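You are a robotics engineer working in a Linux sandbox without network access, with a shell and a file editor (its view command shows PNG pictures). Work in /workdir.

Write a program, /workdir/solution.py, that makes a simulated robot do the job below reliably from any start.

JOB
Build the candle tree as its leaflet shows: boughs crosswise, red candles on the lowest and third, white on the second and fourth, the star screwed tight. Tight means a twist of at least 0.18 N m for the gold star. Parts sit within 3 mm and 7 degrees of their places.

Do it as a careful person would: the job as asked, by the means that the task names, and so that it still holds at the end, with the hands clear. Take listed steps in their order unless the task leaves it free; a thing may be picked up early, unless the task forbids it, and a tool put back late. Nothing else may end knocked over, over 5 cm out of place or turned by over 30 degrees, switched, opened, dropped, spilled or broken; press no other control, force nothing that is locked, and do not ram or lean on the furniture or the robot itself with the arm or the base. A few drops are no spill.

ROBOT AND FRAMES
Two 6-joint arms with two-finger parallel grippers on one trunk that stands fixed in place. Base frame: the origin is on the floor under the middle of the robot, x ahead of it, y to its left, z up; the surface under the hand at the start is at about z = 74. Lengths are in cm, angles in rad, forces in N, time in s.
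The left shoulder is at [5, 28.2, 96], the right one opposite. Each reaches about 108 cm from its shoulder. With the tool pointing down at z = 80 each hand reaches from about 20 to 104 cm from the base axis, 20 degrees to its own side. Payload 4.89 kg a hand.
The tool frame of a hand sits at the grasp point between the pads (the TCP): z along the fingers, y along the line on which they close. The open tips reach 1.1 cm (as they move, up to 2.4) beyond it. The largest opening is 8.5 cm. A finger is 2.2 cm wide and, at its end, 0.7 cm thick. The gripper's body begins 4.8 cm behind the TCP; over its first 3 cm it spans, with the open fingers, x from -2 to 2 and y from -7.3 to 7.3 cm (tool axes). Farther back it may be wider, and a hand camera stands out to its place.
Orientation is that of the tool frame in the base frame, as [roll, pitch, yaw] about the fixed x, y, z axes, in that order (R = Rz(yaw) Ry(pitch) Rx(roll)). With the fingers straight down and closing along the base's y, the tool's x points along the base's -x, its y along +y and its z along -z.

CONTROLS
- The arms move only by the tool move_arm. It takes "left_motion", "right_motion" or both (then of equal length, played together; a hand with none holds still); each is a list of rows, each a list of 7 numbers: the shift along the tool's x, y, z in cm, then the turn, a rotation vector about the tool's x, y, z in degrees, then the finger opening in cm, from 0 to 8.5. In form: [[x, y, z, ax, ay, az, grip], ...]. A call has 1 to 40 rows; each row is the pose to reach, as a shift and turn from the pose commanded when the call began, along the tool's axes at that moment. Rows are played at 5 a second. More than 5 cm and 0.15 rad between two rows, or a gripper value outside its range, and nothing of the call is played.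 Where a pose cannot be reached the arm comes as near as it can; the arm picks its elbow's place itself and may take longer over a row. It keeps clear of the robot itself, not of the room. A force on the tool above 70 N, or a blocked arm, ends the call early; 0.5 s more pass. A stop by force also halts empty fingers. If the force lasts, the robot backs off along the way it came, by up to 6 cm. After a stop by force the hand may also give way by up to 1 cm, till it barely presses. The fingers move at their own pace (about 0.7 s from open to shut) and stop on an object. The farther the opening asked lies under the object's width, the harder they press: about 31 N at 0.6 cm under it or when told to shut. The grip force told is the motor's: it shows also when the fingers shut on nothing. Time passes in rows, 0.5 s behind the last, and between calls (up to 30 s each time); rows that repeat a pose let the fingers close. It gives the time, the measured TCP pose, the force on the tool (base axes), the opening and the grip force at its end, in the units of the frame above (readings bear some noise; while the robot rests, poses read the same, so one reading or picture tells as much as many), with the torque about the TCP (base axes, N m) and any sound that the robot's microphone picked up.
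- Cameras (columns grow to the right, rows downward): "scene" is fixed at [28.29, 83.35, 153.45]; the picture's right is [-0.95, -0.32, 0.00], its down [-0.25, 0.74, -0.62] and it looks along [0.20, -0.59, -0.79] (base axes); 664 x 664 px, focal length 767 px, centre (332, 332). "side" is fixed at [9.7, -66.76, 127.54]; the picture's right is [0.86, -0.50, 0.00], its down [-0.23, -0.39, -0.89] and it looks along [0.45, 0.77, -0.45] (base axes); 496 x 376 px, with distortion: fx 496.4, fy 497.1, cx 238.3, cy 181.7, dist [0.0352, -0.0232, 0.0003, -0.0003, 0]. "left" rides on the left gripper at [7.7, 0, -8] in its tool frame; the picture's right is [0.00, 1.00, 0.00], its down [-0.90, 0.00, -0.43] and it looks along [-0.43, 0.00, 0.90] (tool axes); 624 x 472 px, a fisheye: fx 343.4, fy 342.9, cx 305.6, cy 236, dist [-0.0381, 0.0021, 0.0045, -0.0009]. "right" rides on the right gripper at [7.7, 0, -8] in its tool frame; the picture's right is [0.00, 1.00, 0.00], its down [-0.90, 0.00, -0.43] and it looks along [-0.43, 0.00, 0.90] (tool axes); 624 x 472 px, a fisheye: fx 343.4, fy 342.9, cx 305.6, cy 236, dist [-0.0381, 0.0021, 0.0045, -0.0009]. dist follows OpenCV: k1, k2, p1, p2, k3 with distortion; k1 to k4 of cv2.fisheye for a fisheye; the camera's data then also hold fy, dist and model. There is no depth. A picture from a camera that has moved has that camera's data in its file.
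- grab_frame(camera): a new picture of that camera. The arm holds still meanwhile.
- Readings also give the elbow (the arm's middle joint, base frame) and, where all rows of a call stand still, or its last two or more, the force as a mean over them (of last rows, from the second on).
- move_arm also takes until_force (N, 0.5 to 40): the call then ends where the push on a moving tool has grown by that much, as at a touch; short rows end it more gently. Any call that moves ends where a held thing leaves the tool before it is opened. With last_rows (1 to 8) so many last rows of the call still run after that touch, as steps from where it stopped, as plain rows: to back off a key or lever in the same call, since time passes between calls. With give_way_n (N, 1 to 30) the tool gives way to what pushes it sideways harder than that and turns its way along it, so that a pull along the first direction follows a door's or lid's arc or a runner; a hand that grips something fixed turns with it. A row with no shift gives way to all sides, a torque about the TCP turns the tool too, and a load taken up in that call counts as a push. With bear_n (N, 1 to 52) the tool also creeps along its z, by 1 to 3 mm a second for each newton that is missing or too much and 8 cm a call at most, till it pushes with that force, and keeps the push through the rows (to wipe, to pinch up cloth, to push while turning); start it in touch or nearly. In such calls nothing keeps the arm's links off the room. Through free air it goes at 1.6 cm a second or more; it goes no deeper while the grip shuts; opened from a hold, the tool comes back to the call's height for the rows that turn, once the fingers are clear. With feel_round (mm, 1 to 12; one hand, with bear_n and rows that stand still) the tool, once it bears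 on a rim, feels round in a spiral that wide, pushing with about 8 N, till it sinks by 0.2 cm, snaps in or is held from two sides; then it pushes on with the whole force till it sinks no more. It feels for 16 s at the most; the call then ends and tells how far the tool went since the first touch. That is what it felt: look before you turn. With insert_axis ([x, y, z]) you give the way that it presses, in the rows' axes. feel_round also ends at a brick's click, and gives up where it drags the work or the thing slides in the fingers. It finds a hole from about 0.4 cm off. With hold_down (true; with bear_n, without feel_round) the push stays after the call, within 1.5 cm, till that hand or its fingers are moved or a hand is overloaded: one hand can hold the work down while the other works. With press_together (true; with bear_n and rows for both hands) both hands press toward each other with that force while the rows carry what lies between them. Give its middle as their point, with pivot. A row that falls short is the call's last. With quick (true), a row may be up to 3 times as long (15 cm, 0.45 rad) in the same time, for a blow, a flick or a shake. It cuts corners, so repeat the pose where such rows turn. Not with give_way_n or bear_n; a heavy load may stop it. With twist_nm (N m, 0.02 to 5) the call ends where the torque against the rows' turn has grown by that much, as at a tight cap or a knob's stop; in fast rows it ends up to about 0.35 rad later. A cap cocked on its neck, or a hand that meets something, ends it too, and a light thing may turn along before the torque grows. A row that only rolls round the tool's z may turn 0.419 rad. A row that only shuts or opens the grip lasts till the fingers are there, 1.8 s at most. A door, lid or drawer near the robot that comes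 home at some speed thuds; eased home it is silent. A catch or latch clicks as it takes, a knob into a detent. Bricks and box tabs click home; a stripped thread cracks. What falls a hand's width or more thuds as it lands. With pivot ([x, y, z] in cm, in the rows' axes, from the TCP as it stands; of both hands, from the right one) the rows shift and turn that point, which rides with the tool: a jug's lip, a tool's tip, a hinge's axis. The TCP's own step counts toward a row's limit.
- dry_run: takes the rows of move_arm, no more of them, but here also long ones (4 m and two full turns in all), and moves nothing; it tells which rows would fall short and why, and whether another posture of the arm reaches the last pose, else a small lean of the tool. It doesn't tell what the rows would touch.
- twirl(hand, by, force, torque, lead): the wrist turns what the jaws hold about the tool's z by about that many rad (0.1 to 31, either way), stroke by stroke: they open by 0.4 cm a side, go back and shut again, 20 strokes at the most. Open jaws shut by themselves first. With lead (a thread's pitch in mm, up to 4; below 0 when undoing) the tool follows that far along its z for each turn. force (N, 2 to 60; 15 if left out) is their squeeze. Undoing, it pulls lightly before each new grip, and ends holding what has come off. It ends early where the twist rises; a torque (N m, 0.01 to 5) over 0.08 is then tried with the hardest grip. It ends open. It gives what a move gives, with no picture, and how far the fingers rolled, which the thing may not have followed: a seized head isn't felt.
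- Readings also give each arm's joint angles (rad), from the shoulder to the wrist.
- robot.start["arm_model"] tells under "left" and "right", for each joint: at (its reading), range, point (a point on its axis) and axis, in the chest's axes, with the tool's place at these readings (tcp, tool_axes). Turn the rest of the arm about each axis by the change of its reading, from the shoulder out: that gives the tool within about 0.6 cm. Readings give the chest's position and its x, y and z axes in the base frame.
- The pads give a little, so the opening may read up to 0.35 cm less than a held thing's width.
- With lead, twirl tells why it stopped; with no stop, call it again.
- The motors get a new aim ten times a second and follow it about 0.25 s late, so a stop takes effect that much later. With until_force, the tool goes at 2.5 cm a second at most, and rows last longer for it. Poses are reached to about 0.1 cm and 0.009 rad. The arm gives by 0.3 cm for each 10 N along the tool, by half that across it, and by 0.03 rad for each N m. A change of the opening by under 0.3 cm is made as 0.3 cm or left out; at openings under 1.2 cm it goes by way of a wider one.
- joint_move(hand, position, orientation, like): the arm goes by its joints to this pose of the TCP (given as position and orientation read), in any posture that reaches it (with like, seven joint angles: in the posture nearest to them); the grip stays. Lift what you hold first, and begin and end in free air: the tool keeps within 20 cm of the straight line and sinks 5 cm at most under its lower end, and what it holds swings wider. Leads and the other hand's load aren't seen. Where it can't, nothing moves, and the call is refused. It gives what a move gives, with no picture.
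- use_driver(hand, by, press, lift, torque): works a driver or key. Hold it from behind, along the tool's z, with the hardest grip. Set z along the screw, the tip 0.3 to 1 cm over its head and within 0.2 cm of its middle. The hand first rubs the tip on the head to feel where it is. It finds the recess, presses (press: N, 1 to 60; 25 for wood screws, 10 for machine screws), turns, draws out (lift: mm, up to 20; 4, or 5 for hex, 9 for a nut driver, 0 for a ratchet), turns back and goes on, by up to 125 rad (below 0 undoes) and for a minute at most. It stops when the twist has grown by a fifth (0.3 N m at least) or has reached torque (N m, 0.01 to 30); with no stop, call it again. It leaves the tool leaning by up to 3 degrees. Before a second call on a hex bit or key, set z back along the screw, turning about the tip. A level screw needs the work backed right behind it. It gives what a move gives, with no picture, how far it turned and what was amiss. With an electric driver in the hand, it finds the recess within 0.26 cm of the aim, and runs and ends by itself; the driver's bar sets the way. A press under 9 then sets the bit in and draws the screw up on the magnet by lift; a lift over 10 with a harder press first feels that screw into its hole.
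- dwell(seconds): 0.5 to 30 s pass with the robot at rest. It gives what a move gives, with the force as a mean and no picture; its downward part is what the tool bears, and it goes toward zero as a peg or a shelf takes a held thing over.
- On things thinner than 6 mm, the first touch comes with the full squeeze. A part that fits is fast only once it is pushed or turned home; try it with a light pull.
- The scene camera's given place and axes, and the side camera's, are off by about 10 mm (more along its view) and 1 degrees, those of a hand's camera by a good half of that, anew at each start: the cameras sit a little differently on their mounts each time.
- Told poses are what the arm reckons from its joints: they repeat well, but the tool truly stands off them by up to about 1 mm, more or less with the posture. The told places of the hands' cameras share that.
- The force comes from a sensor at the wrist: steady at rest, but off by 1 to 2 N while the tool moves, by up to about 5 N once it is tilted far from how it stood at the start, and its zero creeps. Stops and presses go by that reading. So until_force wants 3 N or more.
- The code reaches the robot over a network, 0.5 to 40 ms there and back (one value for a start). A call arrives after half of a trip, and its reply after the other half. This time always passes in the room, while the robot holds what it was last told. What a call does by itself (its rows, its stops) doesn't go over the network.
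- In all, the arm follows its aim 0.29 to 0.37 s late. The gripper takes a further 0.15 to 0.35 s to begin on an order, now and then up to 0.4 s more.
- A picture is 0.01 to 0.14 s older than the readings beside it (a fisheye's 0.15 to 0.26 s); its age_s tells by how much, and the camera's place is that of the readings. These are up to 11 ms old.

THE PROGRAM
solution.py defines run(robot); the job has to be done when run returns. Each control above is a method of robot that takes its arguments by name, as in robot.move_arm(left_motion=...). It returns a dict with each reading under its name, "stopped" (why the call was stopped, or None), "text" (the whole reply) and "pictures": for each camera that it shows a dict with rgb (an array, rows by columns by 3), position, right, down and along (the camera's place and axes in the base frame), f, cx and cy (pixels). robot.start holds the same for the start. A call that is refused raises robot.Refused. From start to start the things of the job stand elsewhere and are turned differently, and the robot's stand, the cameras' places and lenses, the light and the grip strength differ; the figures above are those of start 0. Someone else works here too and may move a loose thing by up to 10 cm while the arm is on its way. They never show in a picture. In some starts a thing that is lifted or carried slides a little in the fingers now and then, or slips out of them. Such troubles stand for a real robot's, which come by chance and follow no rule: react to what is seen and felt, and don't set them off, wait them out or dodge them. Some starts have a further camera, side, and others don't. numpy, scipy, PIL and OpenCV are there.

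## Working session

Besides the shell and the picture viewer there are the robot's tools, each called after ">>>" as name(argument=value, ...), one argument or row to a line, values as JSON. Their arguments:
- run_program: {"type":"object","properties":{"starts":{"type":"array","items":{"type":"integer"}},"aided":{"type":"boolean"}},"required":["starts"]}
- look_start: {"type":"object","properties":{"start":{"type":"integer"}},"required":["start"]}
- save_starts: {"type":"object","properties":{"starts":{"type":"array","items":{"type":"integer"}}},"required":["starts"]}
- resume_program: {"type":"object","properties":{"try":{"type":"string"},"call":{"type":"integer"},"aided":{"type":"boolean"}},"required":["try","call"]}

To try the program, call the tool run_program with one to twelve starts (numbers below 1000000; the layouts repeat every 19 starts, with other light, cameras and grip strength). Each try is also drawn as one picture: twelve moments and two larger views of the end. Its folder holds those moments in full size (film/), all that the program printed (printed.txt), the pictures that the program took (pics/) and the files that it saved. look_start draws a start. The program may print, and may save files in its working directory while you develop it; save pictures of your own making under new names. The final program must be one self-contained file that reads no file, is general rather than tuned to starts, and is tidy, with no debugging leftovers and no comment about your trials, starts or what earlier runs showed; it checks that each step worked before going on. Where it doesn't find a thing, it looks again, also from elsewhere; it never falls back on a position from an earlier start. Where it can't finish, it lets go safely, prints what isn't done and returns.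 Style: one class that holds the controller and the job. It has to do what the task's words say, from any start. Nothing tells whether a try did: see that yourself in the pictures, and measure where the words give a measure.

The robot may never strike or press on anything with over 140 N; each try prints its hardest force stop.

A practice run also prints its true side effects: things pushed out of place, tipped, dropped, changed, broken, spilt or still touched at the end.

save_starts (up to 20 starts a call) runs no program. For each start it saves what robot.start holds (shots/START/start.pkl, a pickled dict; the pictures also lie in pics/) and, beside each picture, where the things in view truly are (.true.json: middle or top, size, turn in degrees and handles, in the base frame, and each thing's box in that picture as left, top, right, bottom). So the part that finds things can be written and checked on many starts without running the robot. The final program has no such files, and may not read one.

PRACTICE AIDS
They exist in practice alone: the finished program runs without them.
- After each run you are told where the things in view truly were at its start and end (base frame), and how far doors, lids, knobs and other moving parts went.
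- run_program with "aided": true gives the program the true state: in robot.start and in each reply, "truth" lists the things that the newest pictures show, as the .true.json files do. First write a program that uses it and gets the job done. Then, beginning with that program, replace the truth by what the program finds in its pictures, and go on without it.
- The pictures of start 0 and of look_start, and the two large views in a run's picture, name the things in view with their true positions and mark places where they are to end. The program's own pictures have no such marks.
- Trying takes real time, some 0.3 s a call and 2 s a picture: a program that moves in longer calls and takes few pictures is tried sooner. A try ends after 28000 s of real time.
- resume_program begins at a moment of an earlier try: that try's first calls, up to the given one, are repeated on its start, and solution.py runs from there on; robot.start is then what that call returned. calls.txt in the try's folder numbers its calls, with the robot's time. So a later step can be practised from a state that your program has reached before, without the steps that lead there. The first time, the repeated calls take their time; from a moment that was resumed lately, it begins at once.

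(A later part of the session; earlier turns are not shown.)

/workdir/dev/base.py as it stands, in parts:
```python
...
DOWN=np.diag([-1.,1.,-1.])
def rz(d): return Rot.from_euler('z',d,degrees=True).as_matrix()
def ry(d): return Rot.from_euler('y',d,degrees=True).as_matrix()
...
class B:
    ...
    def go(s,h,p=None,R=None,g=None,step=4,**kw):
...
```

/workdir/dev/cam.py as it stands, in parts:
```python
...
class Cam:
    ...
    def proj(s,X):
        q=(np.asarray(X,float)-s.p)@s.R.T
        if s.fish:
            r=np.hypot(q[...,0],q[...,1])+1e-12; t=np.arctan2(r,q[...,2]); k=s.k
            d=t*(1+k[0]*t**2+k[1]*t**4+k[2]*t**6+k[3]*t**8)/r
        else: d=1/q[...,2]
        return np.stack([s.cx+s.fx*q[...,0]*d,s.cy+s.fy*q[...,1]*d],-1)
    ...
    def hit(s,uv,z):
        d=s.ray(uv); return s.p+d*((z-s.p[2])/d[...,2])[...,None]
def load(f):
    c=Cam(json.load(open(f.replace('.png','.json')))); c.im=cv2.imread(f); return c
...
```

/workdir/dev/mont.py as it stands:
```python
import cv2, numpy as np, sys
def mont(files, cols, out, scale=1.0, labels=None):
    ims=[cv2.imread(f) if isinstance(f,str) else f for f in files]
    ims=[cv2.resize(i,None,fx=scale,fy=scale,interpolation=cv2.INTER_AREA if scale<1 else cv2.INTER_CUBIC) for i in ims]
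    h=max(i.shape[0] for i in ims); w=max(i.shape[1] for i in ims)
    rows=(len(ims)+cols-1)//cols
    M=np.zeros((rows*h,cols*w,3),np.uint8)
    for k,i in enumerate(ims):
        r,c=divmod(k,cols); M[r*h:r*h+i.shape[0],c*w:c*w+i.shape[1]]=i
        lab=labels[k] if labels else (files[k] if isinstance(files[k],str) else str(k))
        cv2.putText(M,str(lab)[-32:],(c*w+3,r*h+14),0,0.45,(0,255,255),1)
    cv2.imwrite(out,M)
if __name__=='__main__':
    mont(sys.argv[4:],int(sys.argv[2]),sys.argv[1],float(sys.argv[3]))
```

View /workdir/dev/m1.png

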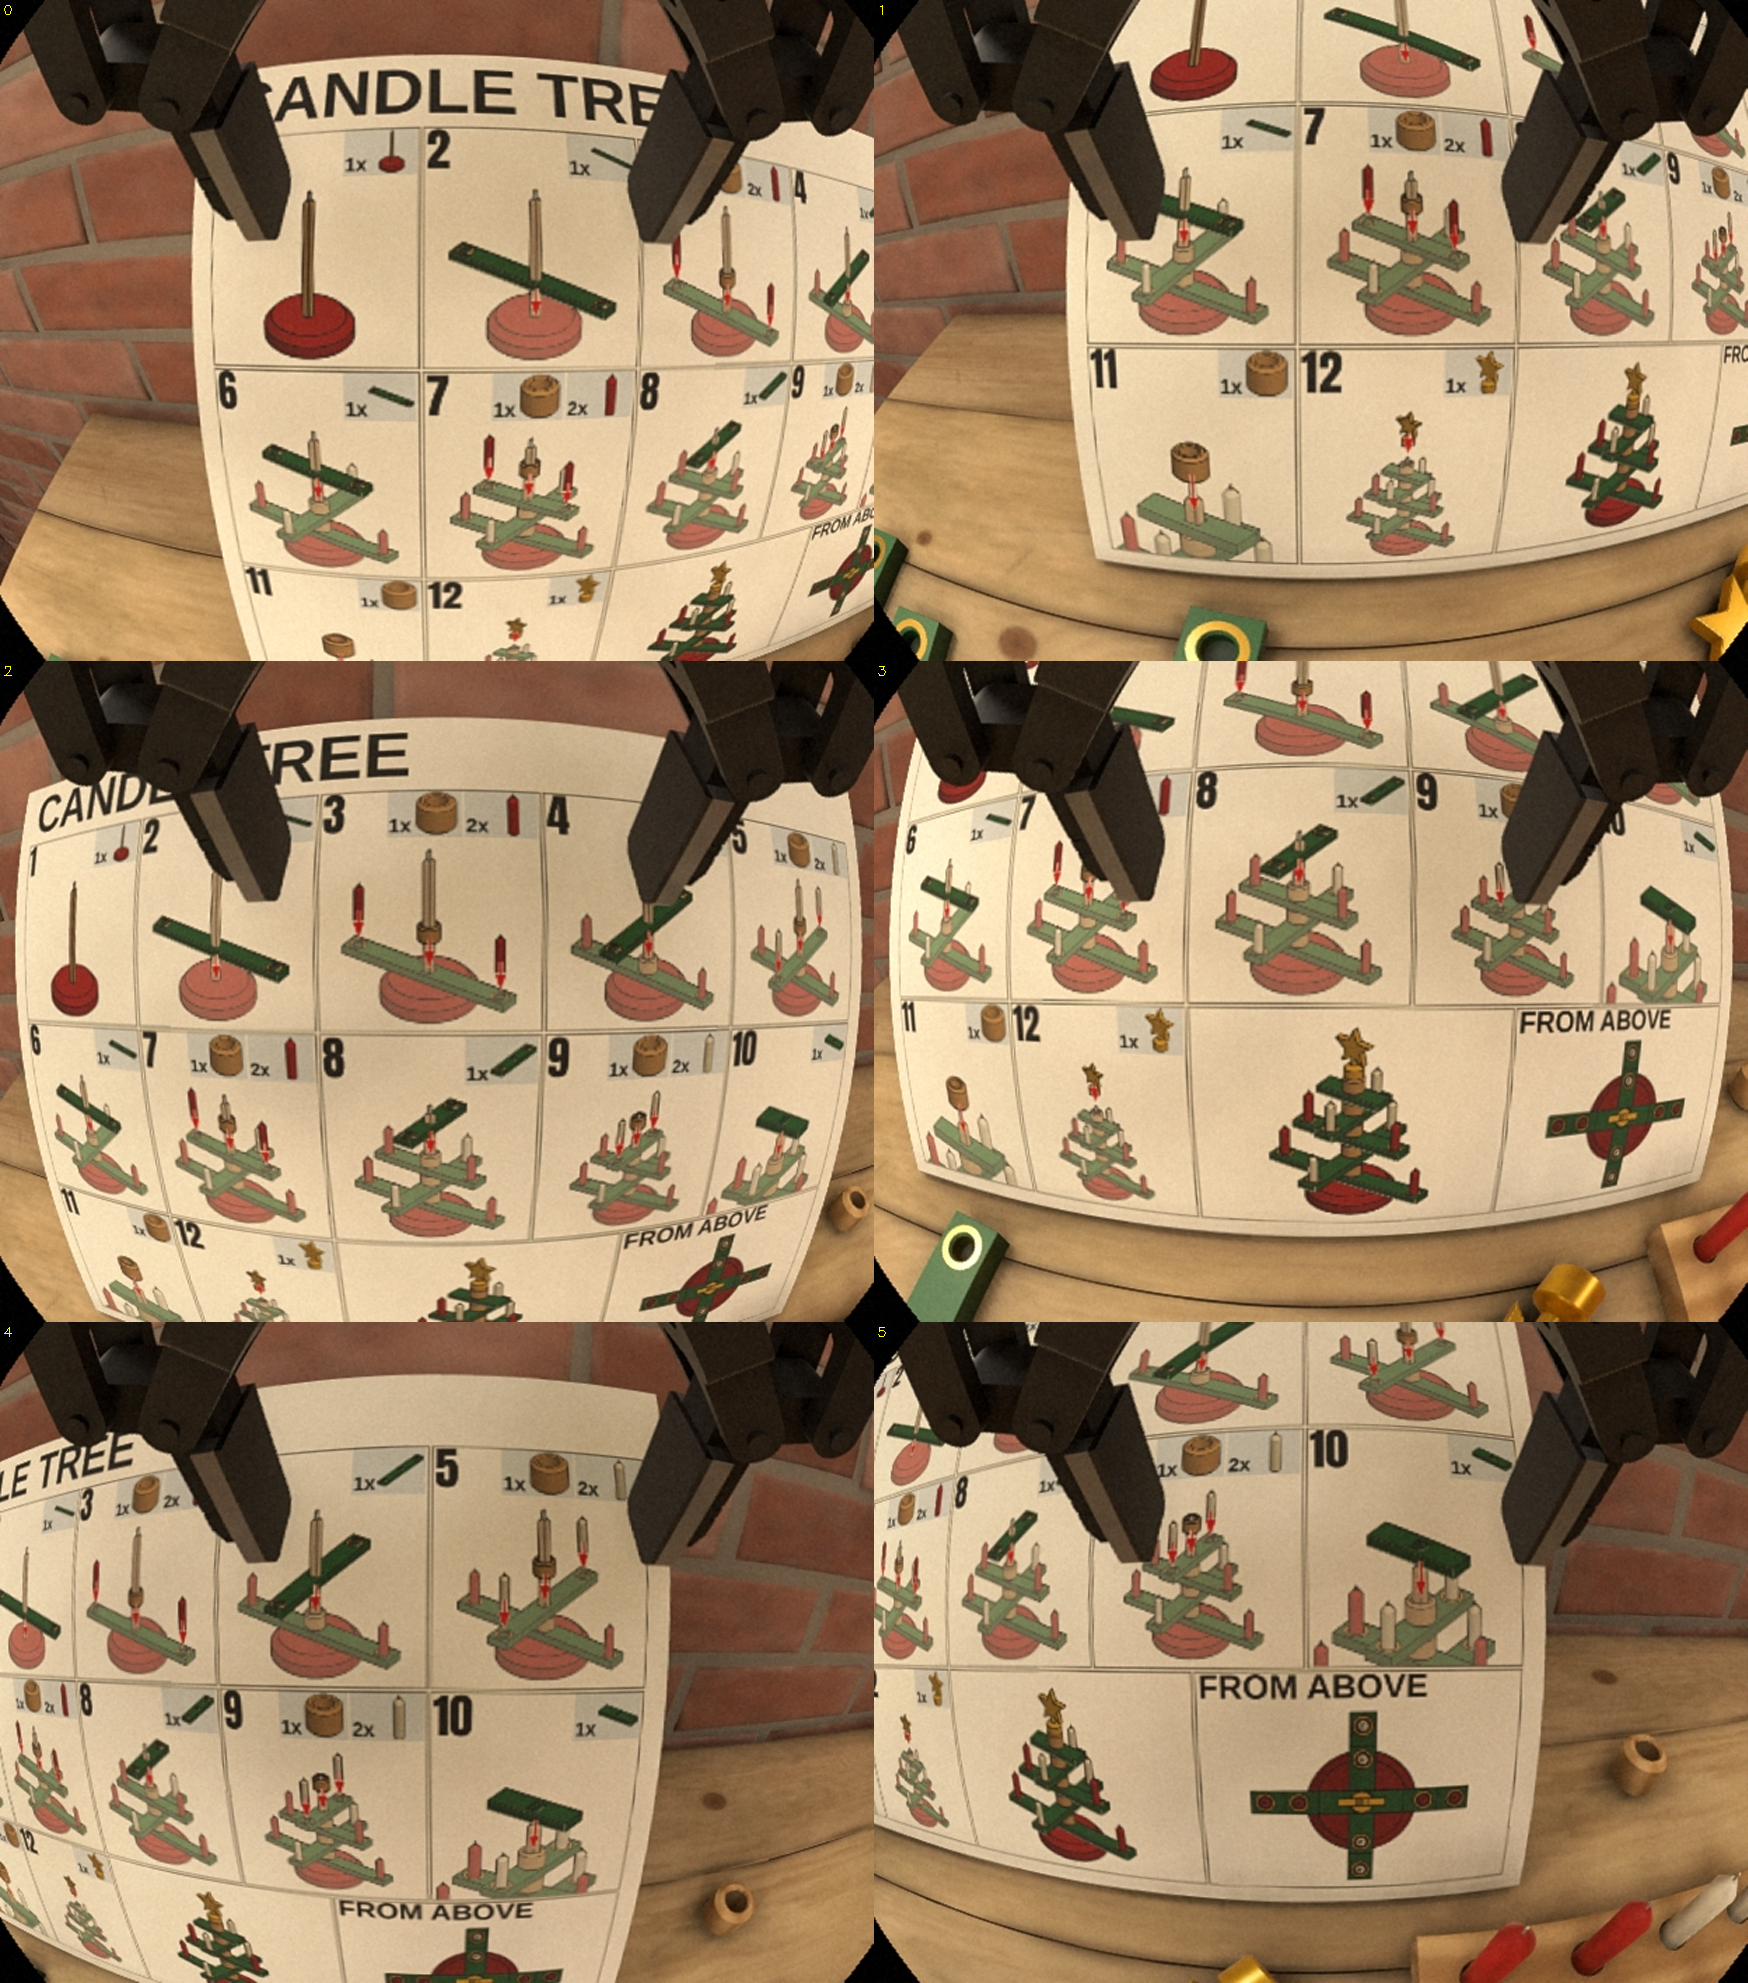

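View /workdir/dev/m2.png

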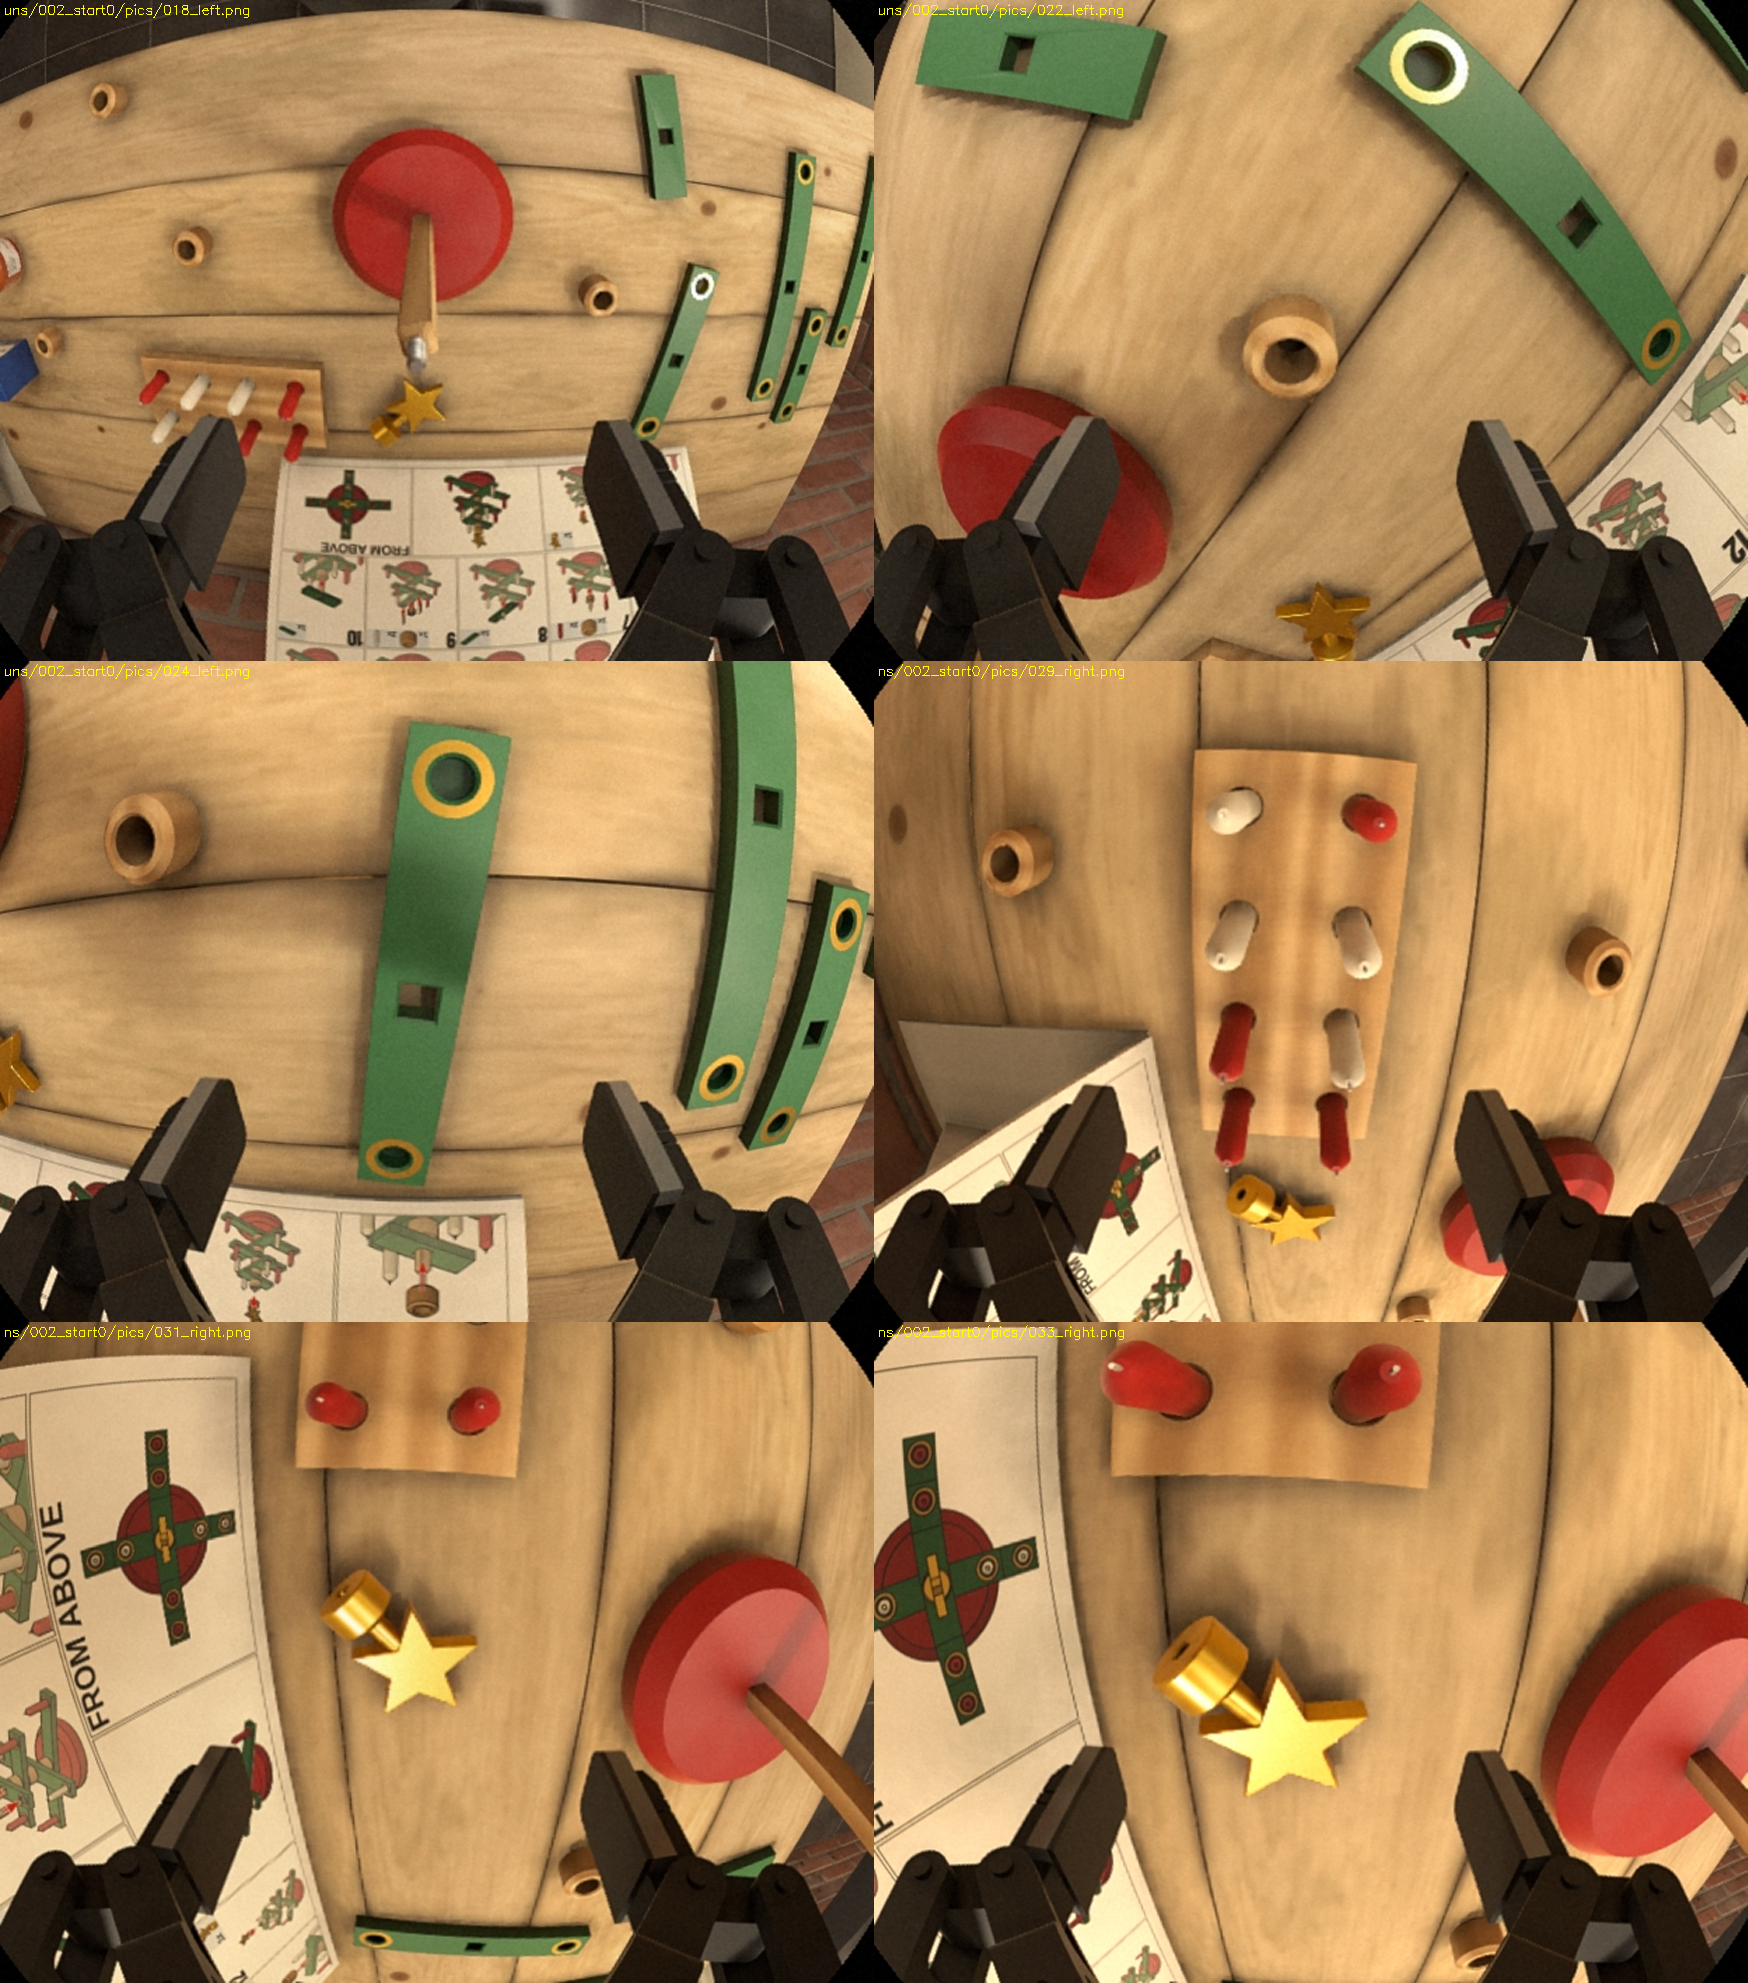

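```bash
cd /workdir; cat >> dev/base.py <<'E'
    def pic(s,h,tag=''):
        s.last=s.r.dwell(seconds=0.5)
        p=s.r.grab_frame(camera=h)['pictures'][h]
        if not hasattr(s,'log'): s.log=[]
        s.log.append(dict(tag=tag,hand=h,pic=p,read={k:v for k,v in s.last.items() if k not in('pictures','text')}))
        if h in s.g: print('  settled',s.last[h+'_position'],s.last[h+'_orientation'])
    def save(s): pickle.dump(s.log,open('log.pkl','wb'))
def ori(yaw,tilt): return rz(yaw)@ry(tilt)@DOWN
E
cat dev/base.py > solution.py; cat >> solution.py <<'E'
def run(robot):
    b=B(robot)
    b.go('right',[42,-45,110])
    for p,y,t in [((50,50,108),0,20),((52,42,106),-80,0),((42,35,106),0,-15),((50,20,108),0,20),((52,22,106),80,5),((50,35,106),160,10)]:
        b.go('left',p,ori(y,t)); b.pic('left','cal')
    b.go('left',[50,20,106],ori(60,0))
    # post
    for y,t,z in [(60,0,99.5),(13,40,101),(13,-25,99.5),(-32,0,99.5),(-77,-25,99.5)]:
        b.go('left',[50.3,9.1,z],ori(y,t)); b.pic('left','post')
    b.go('left',[50,30,102],ori(-77,-25)); b.go('left',[49,16,85],ori(-77,-35)); b.pic('left','base')
    b.go('left',[56.3,25,84],ori(-30,0))
    for y,t,z in [(-30,0,78),(0,40,79),(-30,-25,78.5)]:
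        b.go('left',[56.3,23.2,z],ori(y,t)); b.pic('left','bead')
    b.go('left',[56.3,25,84],ori(0,0))
    for p,y,t in [((62.6,32.1,77),-8,0),((62.6,32.1,77.5),-8,40),((55.3,33.1,77.5),-8,40),((55.3,33.1,77),-8,0)]:
        b.go('left',p,ori(y,t)); b.pic('left','bough')
    b.go('left',[50,40,105],DOWN); b.go('left',[42,60,110],DOWN)
    for p,y,t in [((50,-25,108),0,20),((52,-17,106),80,0),((42,-10,106),0,-15),((50,5,108),0,20),((52,3,106),-80,5),((50,-10,106),-160,10)]:
        b.go('right',p,ori(y,t)); b.pic('right','cal')
    b.go('right',[55,-15,106],ori(-20,0))
    for p,y,t in [((64,-15.4,82),0,0),((63,-15.4,81),0,-30),((64,-15.4,82),70,0)]:
        b.go('right',p,ori(y,t)); b.pic('right','candle')
    b.go('right',[66,-10,90],ori(90,0)); b.go('right',[67,7,90],ori(90,0))
    for p,y,t in [((67,7,78.5),90,0),((67,7,80),90,40),((66,7,82),120,-10)]:
        b.go('right',p,ori(y,t)); b.pic('right','star')
    b.go('right',[66,5,105],ori(90,0)); b.go('right',[50,-5,120],ori(90,-64.5))
    for y,g in [(0,8.5),(0,0),(90,0),(90,3),(90,8.5)]:
        b.go('left',[50,25,108],ori(y,0),g); b.go('left'); b.pic('right','grip'); 
        if y==90: b.pic('left','fing')
    b.save()
E
```

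```text
(no output)
```

>>> run_program(
  starts=[0],
  aided=true,
)

```text
start 0: the program ran to its end; ended at 152 s after 131 calls; force stops 0; side effects: none; picture: runs/003_start0/film.png
truly, at the start (base frame, cm): red tree stand middle [50.3, 9.1, 85.5], turned 103.0 degrees; longest green bough middle [54.9, 44.5, 74.6], turned 3.0 degrees; red candle middle [64.8, -1.9, 77.3], turned 87.0 degrees; red candle middle [69.0, -6.6, 77.3], turned 87.0 degrees; wooden bead middle [56.3, 23.2, 75.2], turned 64.0 degrees; long green bough middle [50.7, 56.7, 74.6], turned -4.0 degrees; white candle middle [64.3, -10.9, 77.3], turned 87.0 degrees; white candle middle [68.5, -15.6, 77.3], turned 87.0 degrees; wooden bead middle [38.4, -16.8, 75.2], turned 76.0 degrees; middle green bough middle [62.6, 32.1, 74.6], turned -8.0 degrees; red candle middle [64.0, -15.4, 77.3], turned 87.0 degrees; red candle middle [69.3, -2.1, 77.3], turned 87.0 degrees; wooden bead middle [79.0, -14.2, 75.2], turned -139.0 degrees; short green bough middle [64.3, 50.5, 74.6], turned 0.0 degrees; white candle middle [64.5, -6.4, 77.3], turned 87.0 degrees; white candle middle [68.8, -11.1, 77.3], turned 87.0 degrees
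truly, at the end (base frame, cm): red tree stand middle [46.0, 0.3, 85.5], turned 103.0 degrees; longest green bough middle [54.9, 44.5, 74.6], turned 3.0 degrees; red candle middle [64.8, -1.9, 77.3], turned 87.0 degrees; red candle middle [69.0, -6.6, 77.3], turned 87.0 degrees; wooden bead middle [56.3, 23.2, 75.2], turned 64.0 degrees; long green bough middle [50.7, 56.7, 74.6], turned -4.0 degrees; white candle middle [64.3, -10.9, 77.3], turned 87.0 degrees; white candle middle [68.5, -15.6, 77.3], turned 87.0 degrees; wooden bead middle [38.4, -16.8, 75.2], turned 76.0 degrees; middle green bough middle [62.6, 32.1, 74.6], turned -8.0 degrees; red candle middle [64.0, -15.4, 77.3], turned 87.0 degrees; red candle middle [69.3, -2.1, 77.3], turned 87.0 degrees; wooden bead middle [79.0, -14.2, 75.2], turned -139.0 degrees; short green bough middle [64.3, 50.5, 74.6], turned 0.0 degrees; white candle middle [64.5, -6.4, 77.3], turned 87.0 degrees; white candle middle [68.8, -11.1, 77.3], turned 87.0 degrees
t -> [ 64.  -15.4  82. ] err [-0.02  0.02  0.04] [-0.21  0.29  0.12] None [-0.9, 0.2, -1.4] 8.53 [] 111.4
  settled [63.99, -15.38, 82.05] [3.14, -0.005, -1.922]
right -> [ 66. -10.  90.] err [-0.01 -0.09  0.03] [-0.03  0.   -0.05] None [-0.9, -0.4, -1.0] 8.53 [] 113.7
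right -> [67.  7. 90.] err [ 0.    0.09 -0.07] [-0.09  0.11 -0.05] None [-0.5, -0.7, -0.7] 8.53 [] 115.4
right -> [67.   7.  78.5] err [0.1  0.   0.07] [-0.09  0.   -0.05] None [-0.9, -0.2, -0.8] 8.53 [] 116.7
  settled [67.09, 6.99, 78.57] [3.141, 0.0, -1.57]
right -> [67.  7. 80.] err [-0.01  0.01 -0.02] [ 0.11 -0.41  0.32] None [0.3, -0.1, 0.5] 8.53 [] 119.7
  settled [66.96, 7.0, 79.95] [-3.134, -0.693, -1.576]
right -> [66.  7. 82.] err [ 0.02 -0.01  0.07] [-0.07  0.2   0.1 ] None [-1.2, -0.2, -0.8] 8.53 [] 123.0
  settled [66.0, 7.01, 82.11] [3.138, 0.173, -1.049]
right -> [ 66.   5. 105.] err [ 0.   -0.03 -0.11] [-0.09 -0.17  0.24] None [-0.4, -0.4, -0.8] 8.53 [] 126.0
right -> [ 50.  -5. 120.] err [ 0.01 -0.1  -0.02] [0.04 0.1  0.01] None [-3.7, 0.7, -1.9] 8.53 [] 128.5
left -> [ 50.  25. 108.] err [-0.16 -0.07  0.02] [-0.21 -0.    0.32] None [0.2, 0.1, 0.1] 8.53 [] 131.0
left -> [ 49.84  24.93 108.02] err [0.02 0.01 0.01] [ 0.24 -0.11 -0.11] None [0.1, 0.6, 0.4] 8.53 [] 131.9
  settled [50.09, -5.08, 120.03] [3.138, 1.124, -1.573]
left -> [ 50.  25. 108.] err [0.01 0.   0.03] [ 0.02 -0.   -0.09] None [0.2, 0.3, 0.0] 0.0 [] 134.6
left -> [ 50.01  25.   108.03] err [0. 0. 0.] [0. 0. 0.] None [0.3, 0.1, 0.2] 0.0 [] 135.5
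  settled [50.08, -5.06, 120.03] [3.138, 1.124, -1.573]
left -> [ 50.  25. 108.] err [ 0.02  0.   -0.02] [-0.09 -0.11  0.01] None [0.0, 0.1, 0.5] 0.0 [] 139.8
left -> [ 50.02  25.   107.98] err [0. 0. 0.] [0. 0. 0.] None [0.0, 0.4, 0.4] 0.0 [] 140.7
  settled [50.08, -5.07, 120.03] [3.138, 1.124, -1.573]
  settled [50.02, 25.0, 107.98] [3.14, 0.002, -1.571]
left -> [ 50.  25. 108.] err [ 0.02  0.   -0.02] [-0.09 -0.11  0.01] None [0.0, 0.2, 0.2] 3.0 [] 144.4
left -> [ 50.02  25.   107.98] err [0. 0. 0.] [0. 0. 0.] None [-0.1, 0.2, 0.4] 3.0 [] 145.3
  settled [50.08, -5.07, 120.03] [3.138, 1.124, -1.573]
  settled [50.02, 25.0, 107.98] [3.14, 0.002, -1.571]
left -> [ 50.  25. 108.] err [-0.01  0.05  0.03] [-0.03  0.4   0.01] None [0.3, 0.2, 0.3] 8.53 [] 149.0
left -> [ 49.99  25.05 108.03] err [ 0.    0.   -0.01] [0. 0. 0.] None [0.5, 0.1, 0.3] 8.53 [] 149.9
  settled [50.08, -5.07, 120.03] [3.138, 1.124, -1.573]
  settled [49.99, 25.05, 108.03] [3.141, -0.007, -1.571]
```

```bash
cd /workdir; python3 - <<'E'
import sys,glob,pickle; sys.path.insert(0,'dev')
from mont import *
L=pickle.load(open('runs/003_start0/log.pkl','rb'))
print([(i,l['tag']) for i,l in enumerate(L)])
im=[l['pic']['rgb'][...,::-1].copy() for l in L]
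mont(im[:12],4,'dev/m1.png',0.65,labels=list(range(12)))
k=[i for i,l in enumerate(L) if l['tag'] in('grip','fing')][:7]+[29,30]
mont([im[i] for i in k],3,'dev/m2.png',0.85,labels=k)
E
```

```text
[(0, 'cal'), (1, 'cal'), (2, 'cal'), (3, 'cal'), (4, 'cal'), (5, 'cal'), (6, 'post'), (7, 'post'), (8, 'post'), (9, 'post'), (10, 'post'), (11, 'base'), (12, 'bead'), (13, 'bead'), (14, 'bead'), (15, 'bough'), (16, 'bough'), (17, 'bough'), (18, 'bough'), (19, 'cal'), (20, 'cal'), (21, 'cal'), (22, 'cal'), (23, 'cal'), (24, 'cal'), (25, 'candle'), (26, 'candle'), (27, 'candle'), (28, 'star'), (29, 'star'), (30, 'star'), (31, 'grip'), (32, 'grip'), (33, 'grip'), (34, 'fing'), (35, 'grip'), (36, 'fing'), (37, 'grip'), (38, 'fing')]
```

View /workdir/dev/m1.png

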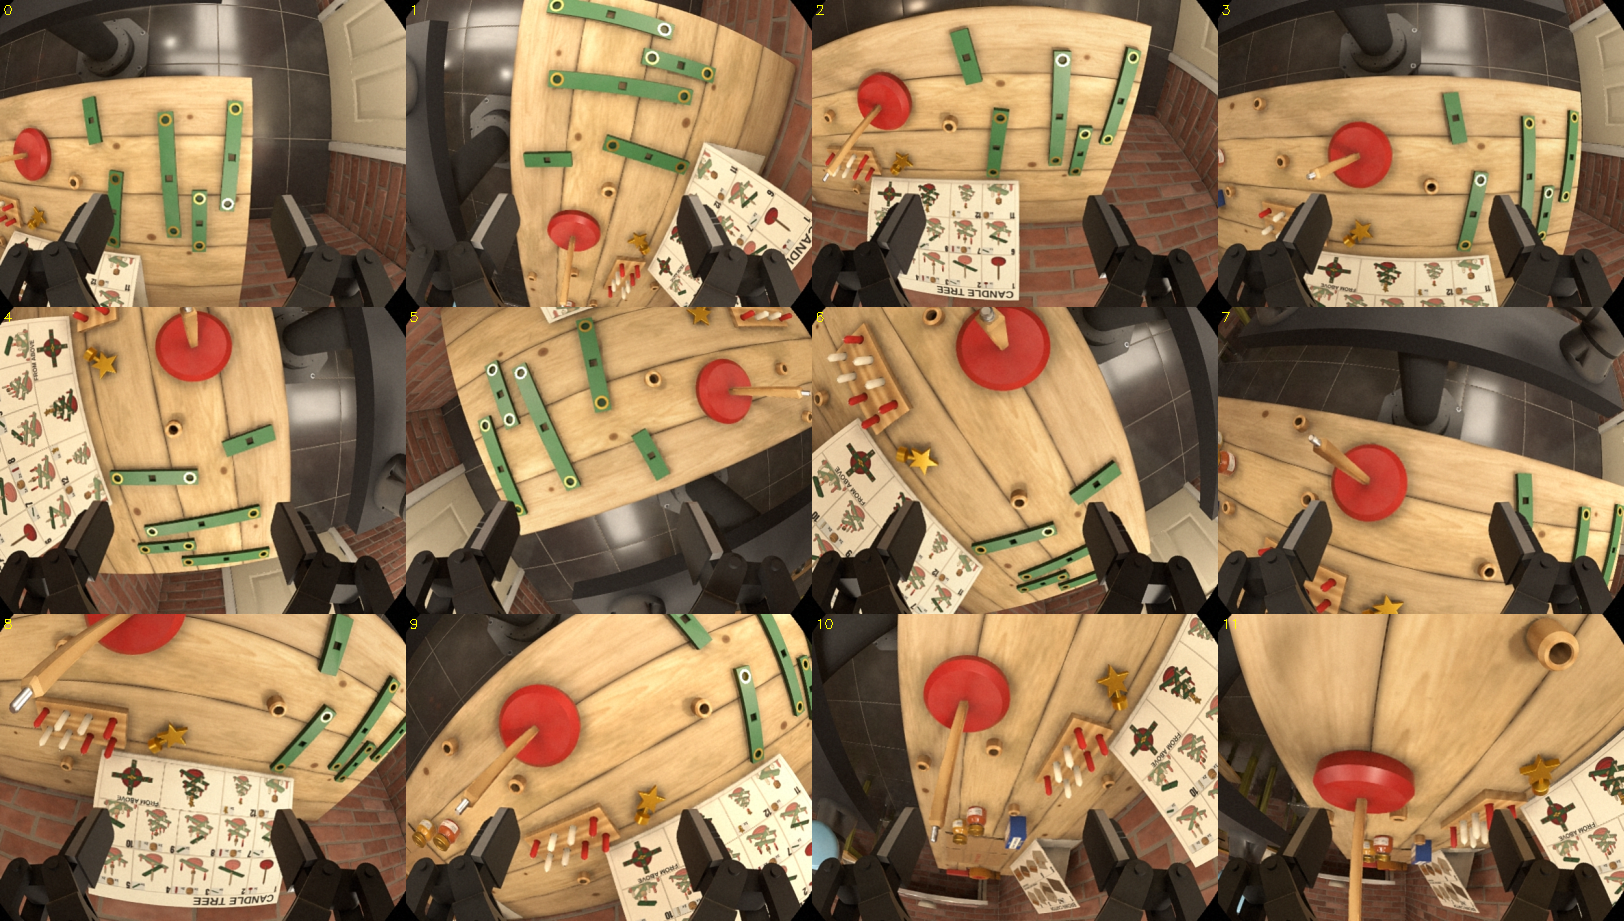

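View /workdir/dev/m2.png

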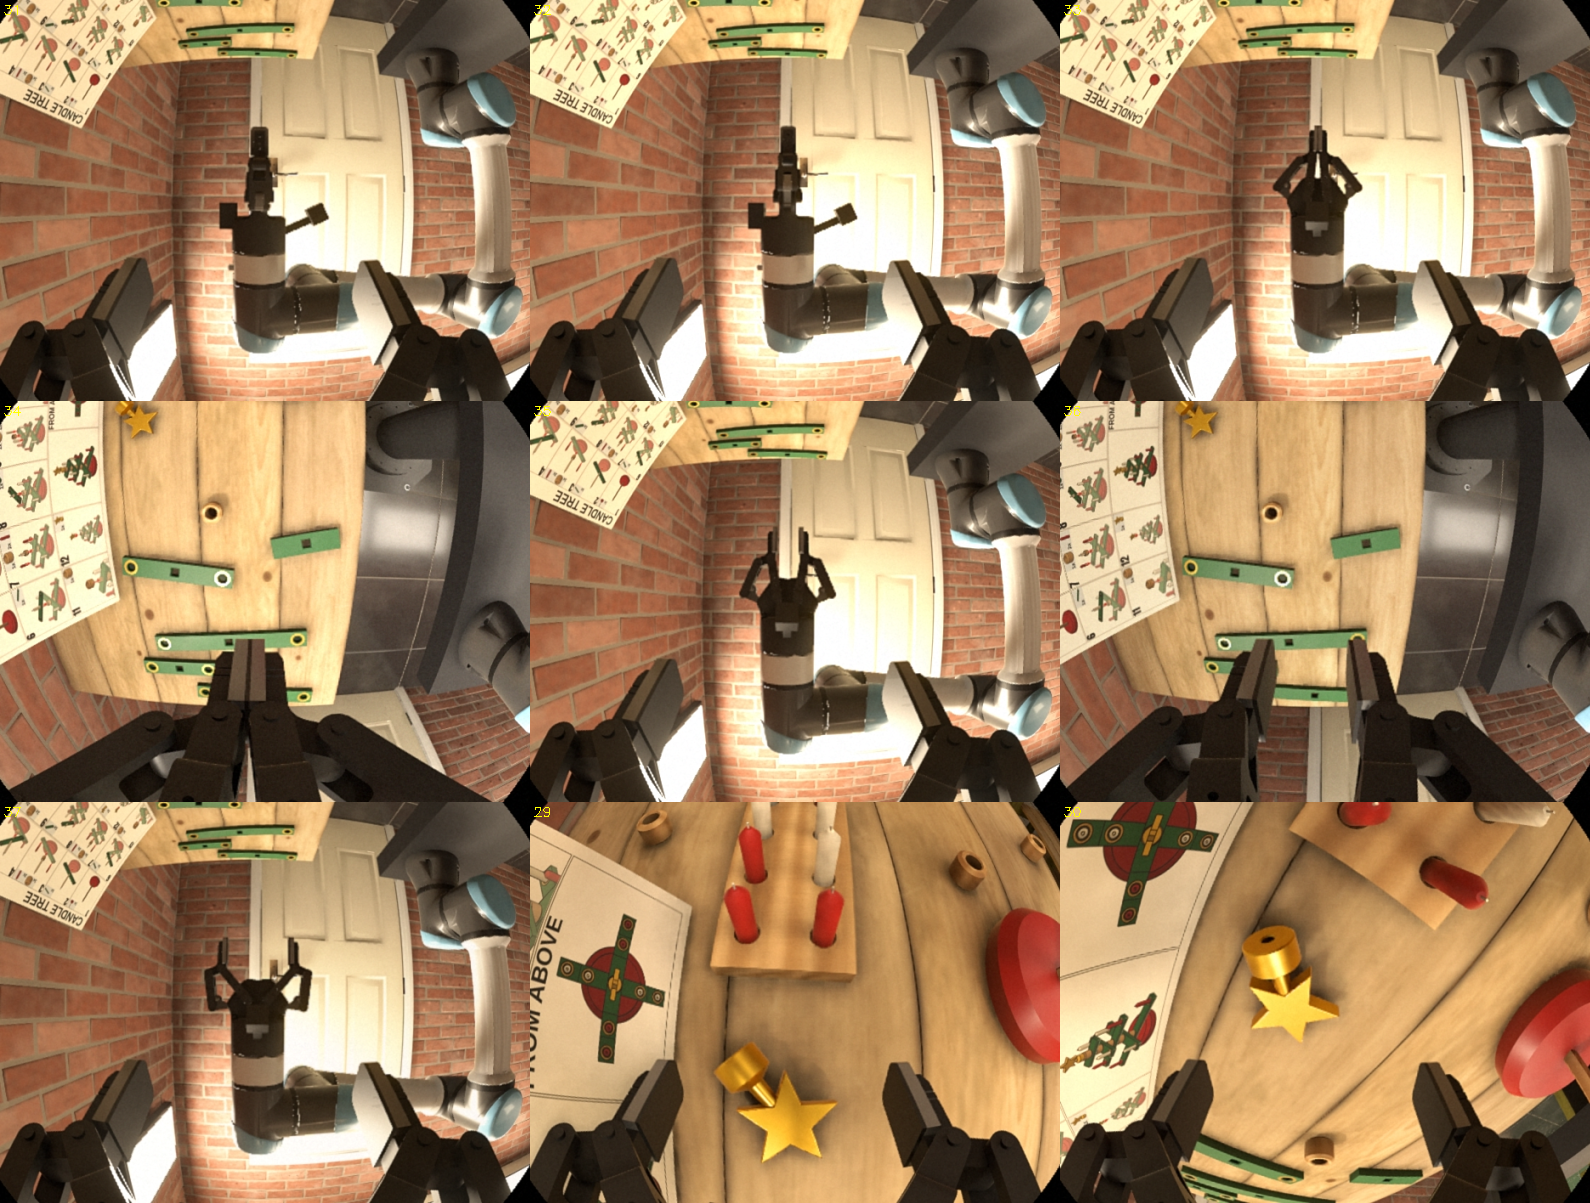

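```bash
cd /workdir; cat > dev/cal0.py <<'E'
import sys,pickle,time; sys.path.insert(0,'dev')
from cam import *
from mont import *
from scipy.spatial.transform import Rotation as Rot
from scipy.optimize import least_squares
def cam_of(l,m=np.zeros(6)):
    c=Cam(l['pic']); U,_,V=np.linalg.svd(c.R); c.R=U@V
    c.p=c.p+m[:3]@c.R; c.R=Rot.from_rotvec(m[3:]).as_matrix()@c.R; c.im=l['pic']['rgb']; return c
RES=0.1
gx,gy=np.meshgrid(np.arange(20,95,RES),np.arange(-55,80,RES),indexing='ij')
def ortho(c,z=74):
    X=np.stack([gx,gy,np.full_like(gx,z)],-1); uv=c.proj(X).astype(np.float32)
    ok=np.zeros(c.im.shape[:2],np.uint8); ok[4:270,20:-20]=1; ok[270:420,215:395]=1
    v=cv2.remap(ok,uv,None,cv2.INTER_NEAREST)>0
    v&=np.hypot(gx-c.p[0],gy-c.p[1])<1.1*(c.p[2]-z)
    return cv2.remap(c.im,uv,None,cv2.INTER_CUBIC),v
def prep(c,z):
    o,v=ortho(c,z); f=cv2.GaussianBlur(o.astype(np.float32),(0,0),1.0)+8
    lg=np.log(f); a=lg[...,0]-lg[...,1]; b=lg[...,1]-lg[...,2]
    cand=v&(a>0.1)&(a<0.45)&(b>0.2)&(b<0.8)&(f[...,1]>70)
    a0,b0=np.median(a[cand]),np.median(b[cand])
    wood=(abs(a-a0)<0.1)&(abs(b-b0)<0.17)&v
    wood=cv2.morphologyEx(wood.astype(np.uint8),cv2.MORPH_OPEN,np.ones((9,9)))
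    wood=cv2.morphologyEx(wood,cv2.MORPH_CLOSE,cv2.getStructuringElement(cv2.MORPH_ELLIPSE,(23,23)))
    wood=cv2.erode(wood,np.ones((9,9)))
    g=lg[...,1]; g=g-cv2.GaussianBlur(g,(0,0),4)
    g=np.tanh(g/0.05)
    return g.astype(np.float32),wood>0,o
def matches(cs,z,S):
    P=[prep(c,z) for c in cs]; out=[]; H=24
    for r in range(H+S,gx.shape[0]-H-S,30):
      for q in range(H+S,gx.shape[1]-H-S,30):
        ks=[k for k in range(len(cs)) if P[k][1][r-H:r+H+1,q-H:q+H+1].all()]
        for i in ks:
          for j in ks:
            if j<=i: continue
            m=cv2.matchTemplate(P[j][0][r-H-S:r+H+S+1,q-H-S:q+H+S+1],P[i][0][r-H:r+H+1,q-H:q+H+1],cv2.TM_CCOEFF_NORMED)
            a,b=np.unravel_index(m.argmax(),m.shape)
            if m[a,b]<0.6 or min(a,b)==0 or max(a,b)==2*S: continue
            n=m[a-1:a+2,b-1:b+2].astype(float)
            g=np.array([n[2,1]-n[0,1],n[1,2]-n[1,0]])/2; x=(n[2,2]+n[0,0]-n[0,2]-n[2,0])/4
            Hs=-np.array([[n[2,1]+n[0,1]-2*n[1,1],x],[x,n[1,2]+n[1,0]-2*n[1,1]]])
            if np.linalg.eigvalsh(Hs)[0]<0.002: continue
            d=np.linalg.solve(Hs,g)+[a-S,b-S]
            X=np.array([gx[r,q],gy[r,q],z]); Y=X+[d[0]*RES,d[1]*RES,0]
            out.append((i,j,cs[i].proj(X),cs[j].proj(Y),np.linalg.cholesky(Hs/(1.03-m[a,b])).T))
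    return out,P
def calib(L,freez=True):
    x=np.zeros(7)
    for S in (25,5):
        t=time.time()
        M,P=matches([cam_of(l,x[:6]) for l in L],74+x[6],S)
        I,J,U,V,W=[np.array(a) for a in zip(*M)]
        def res(x):
            A=np.zeros((len(I),3)); B=A.copy()
            for k,l in enumerate(L):
                c=cam_of(l,x[:6]); A[I==k]=c.hit(U[I==k],74+x[6]); B[J==k]=c.hit(V[J==k],74+x[6])
            return np.r_[np.einsum('nij,nj->ni',W,(A-B)[:,:2]).ravel(),x[6]*(0.01 if freez else 100)]
        for fs in ((0.3,0.05) if S>5 else (0.03,)):
            r=least_squares(res,x,loss='cauchy' if freez else 'soft_l1',f_scale=fs,x_scale=[1,1,1,.02,.02,.02,1]); x=r.x
        print(len(M),x[:3].round(3),np.degrees(x[3:6]).round(3),x[6].round(3),'mad',np.median(abs(r.fun)).round(4),round(time.time()-t,1))
    return x,P
if __name__=='__main__':
    L=pickle.load(open(sys.argv[1],'rb')); out={}
    for h in('left','right'):
        C=[l for l in L if l['tag']=='cal' and l['hand']==h]
        l=C[0]; R=Rot.from_euler('xyz',l['read'][h+'_orientation']).as_matrix(); print(R.T@(l['pic']['position']-l['read'][h+'_position']),(Cam(l['pic']).R@R).round(3).tolist())
        x,P=calib(C); calib(C,False)
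        out[h],_=calib([l for l in L if l['hand']==h and l['tag'] not in('grip','fing')])
    pickle.dump(out,open('dev/cal003.pkl','wb'))
    mont([np.uint8((p[0]*127+128)*p[1])[...,None].repeat(3,2) for p in P[:4]],2,'dev/m1.png',0.6)
E
python3 dev/cal0.py runs/003_start0/log.pkl
```

```text
[ 7.68042655 -0.02598255 -7.88820467] [[0.001, 1.0, -0.002], [-0.903, 0.0, -0.43], [-0.43, 0.002, 0.903]]
604 [0.538 0.239 0.45 ] [-0.002  0.235  0.136] 0.019 mad 0.0111 1.3
545 [0.542 0.244 0.443] [-0.005  0.241  0.132] 0.024 mad 0.0108 1.3
604 [0.535 0.229 0.446] [0.006 0.231 0.133] 0.0 mad 0.0113 1.1
542 [0.542 0.223 0.438] [0.018 0.24  0.131] 0.0 mad 0.0111 1.2
1418 [0.451 0.187 0.494] [0.057 0.13  0.148] -0.001 mad 0.0139 3.7
1310 [0.448 0.176 0.49 ] [0.072 0.129 0.144] -0.002 mad 0.0135 3.9
[ 7.6331352  -0.04136308 -7.87457529] [[-0.0, 1.0, 0.0], [-0.902, -0.0, -0.431], [-0.431, -0.0, 0.902]]
902 [0.427 0.046 0.208] [-0.572  0.113  0.457] -0.02 mad 0.0121 1.2
942 [0.432 0.044 0.208] [-0.569  0.119  0.455] -0.021 mad 0.0119 1.4
902 [0.429 0.046 0.222] [-0.57   0.115  0.457] -0.0 mad 0.0124 1.4
945 [0.434 0.052 0.219] [-0.574  0.121  0.454] -0.0 mad 0.0119 1.4
1117 [ 0.398 -0.019  0.205] [-0.49   0.077  0.462] -0.029 mad 0.0122 2.4
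1183 [ 0.404 -0.034  0.203] [-0.469  0.087  0.459] -0.032 mad 0.0125 2.7
```

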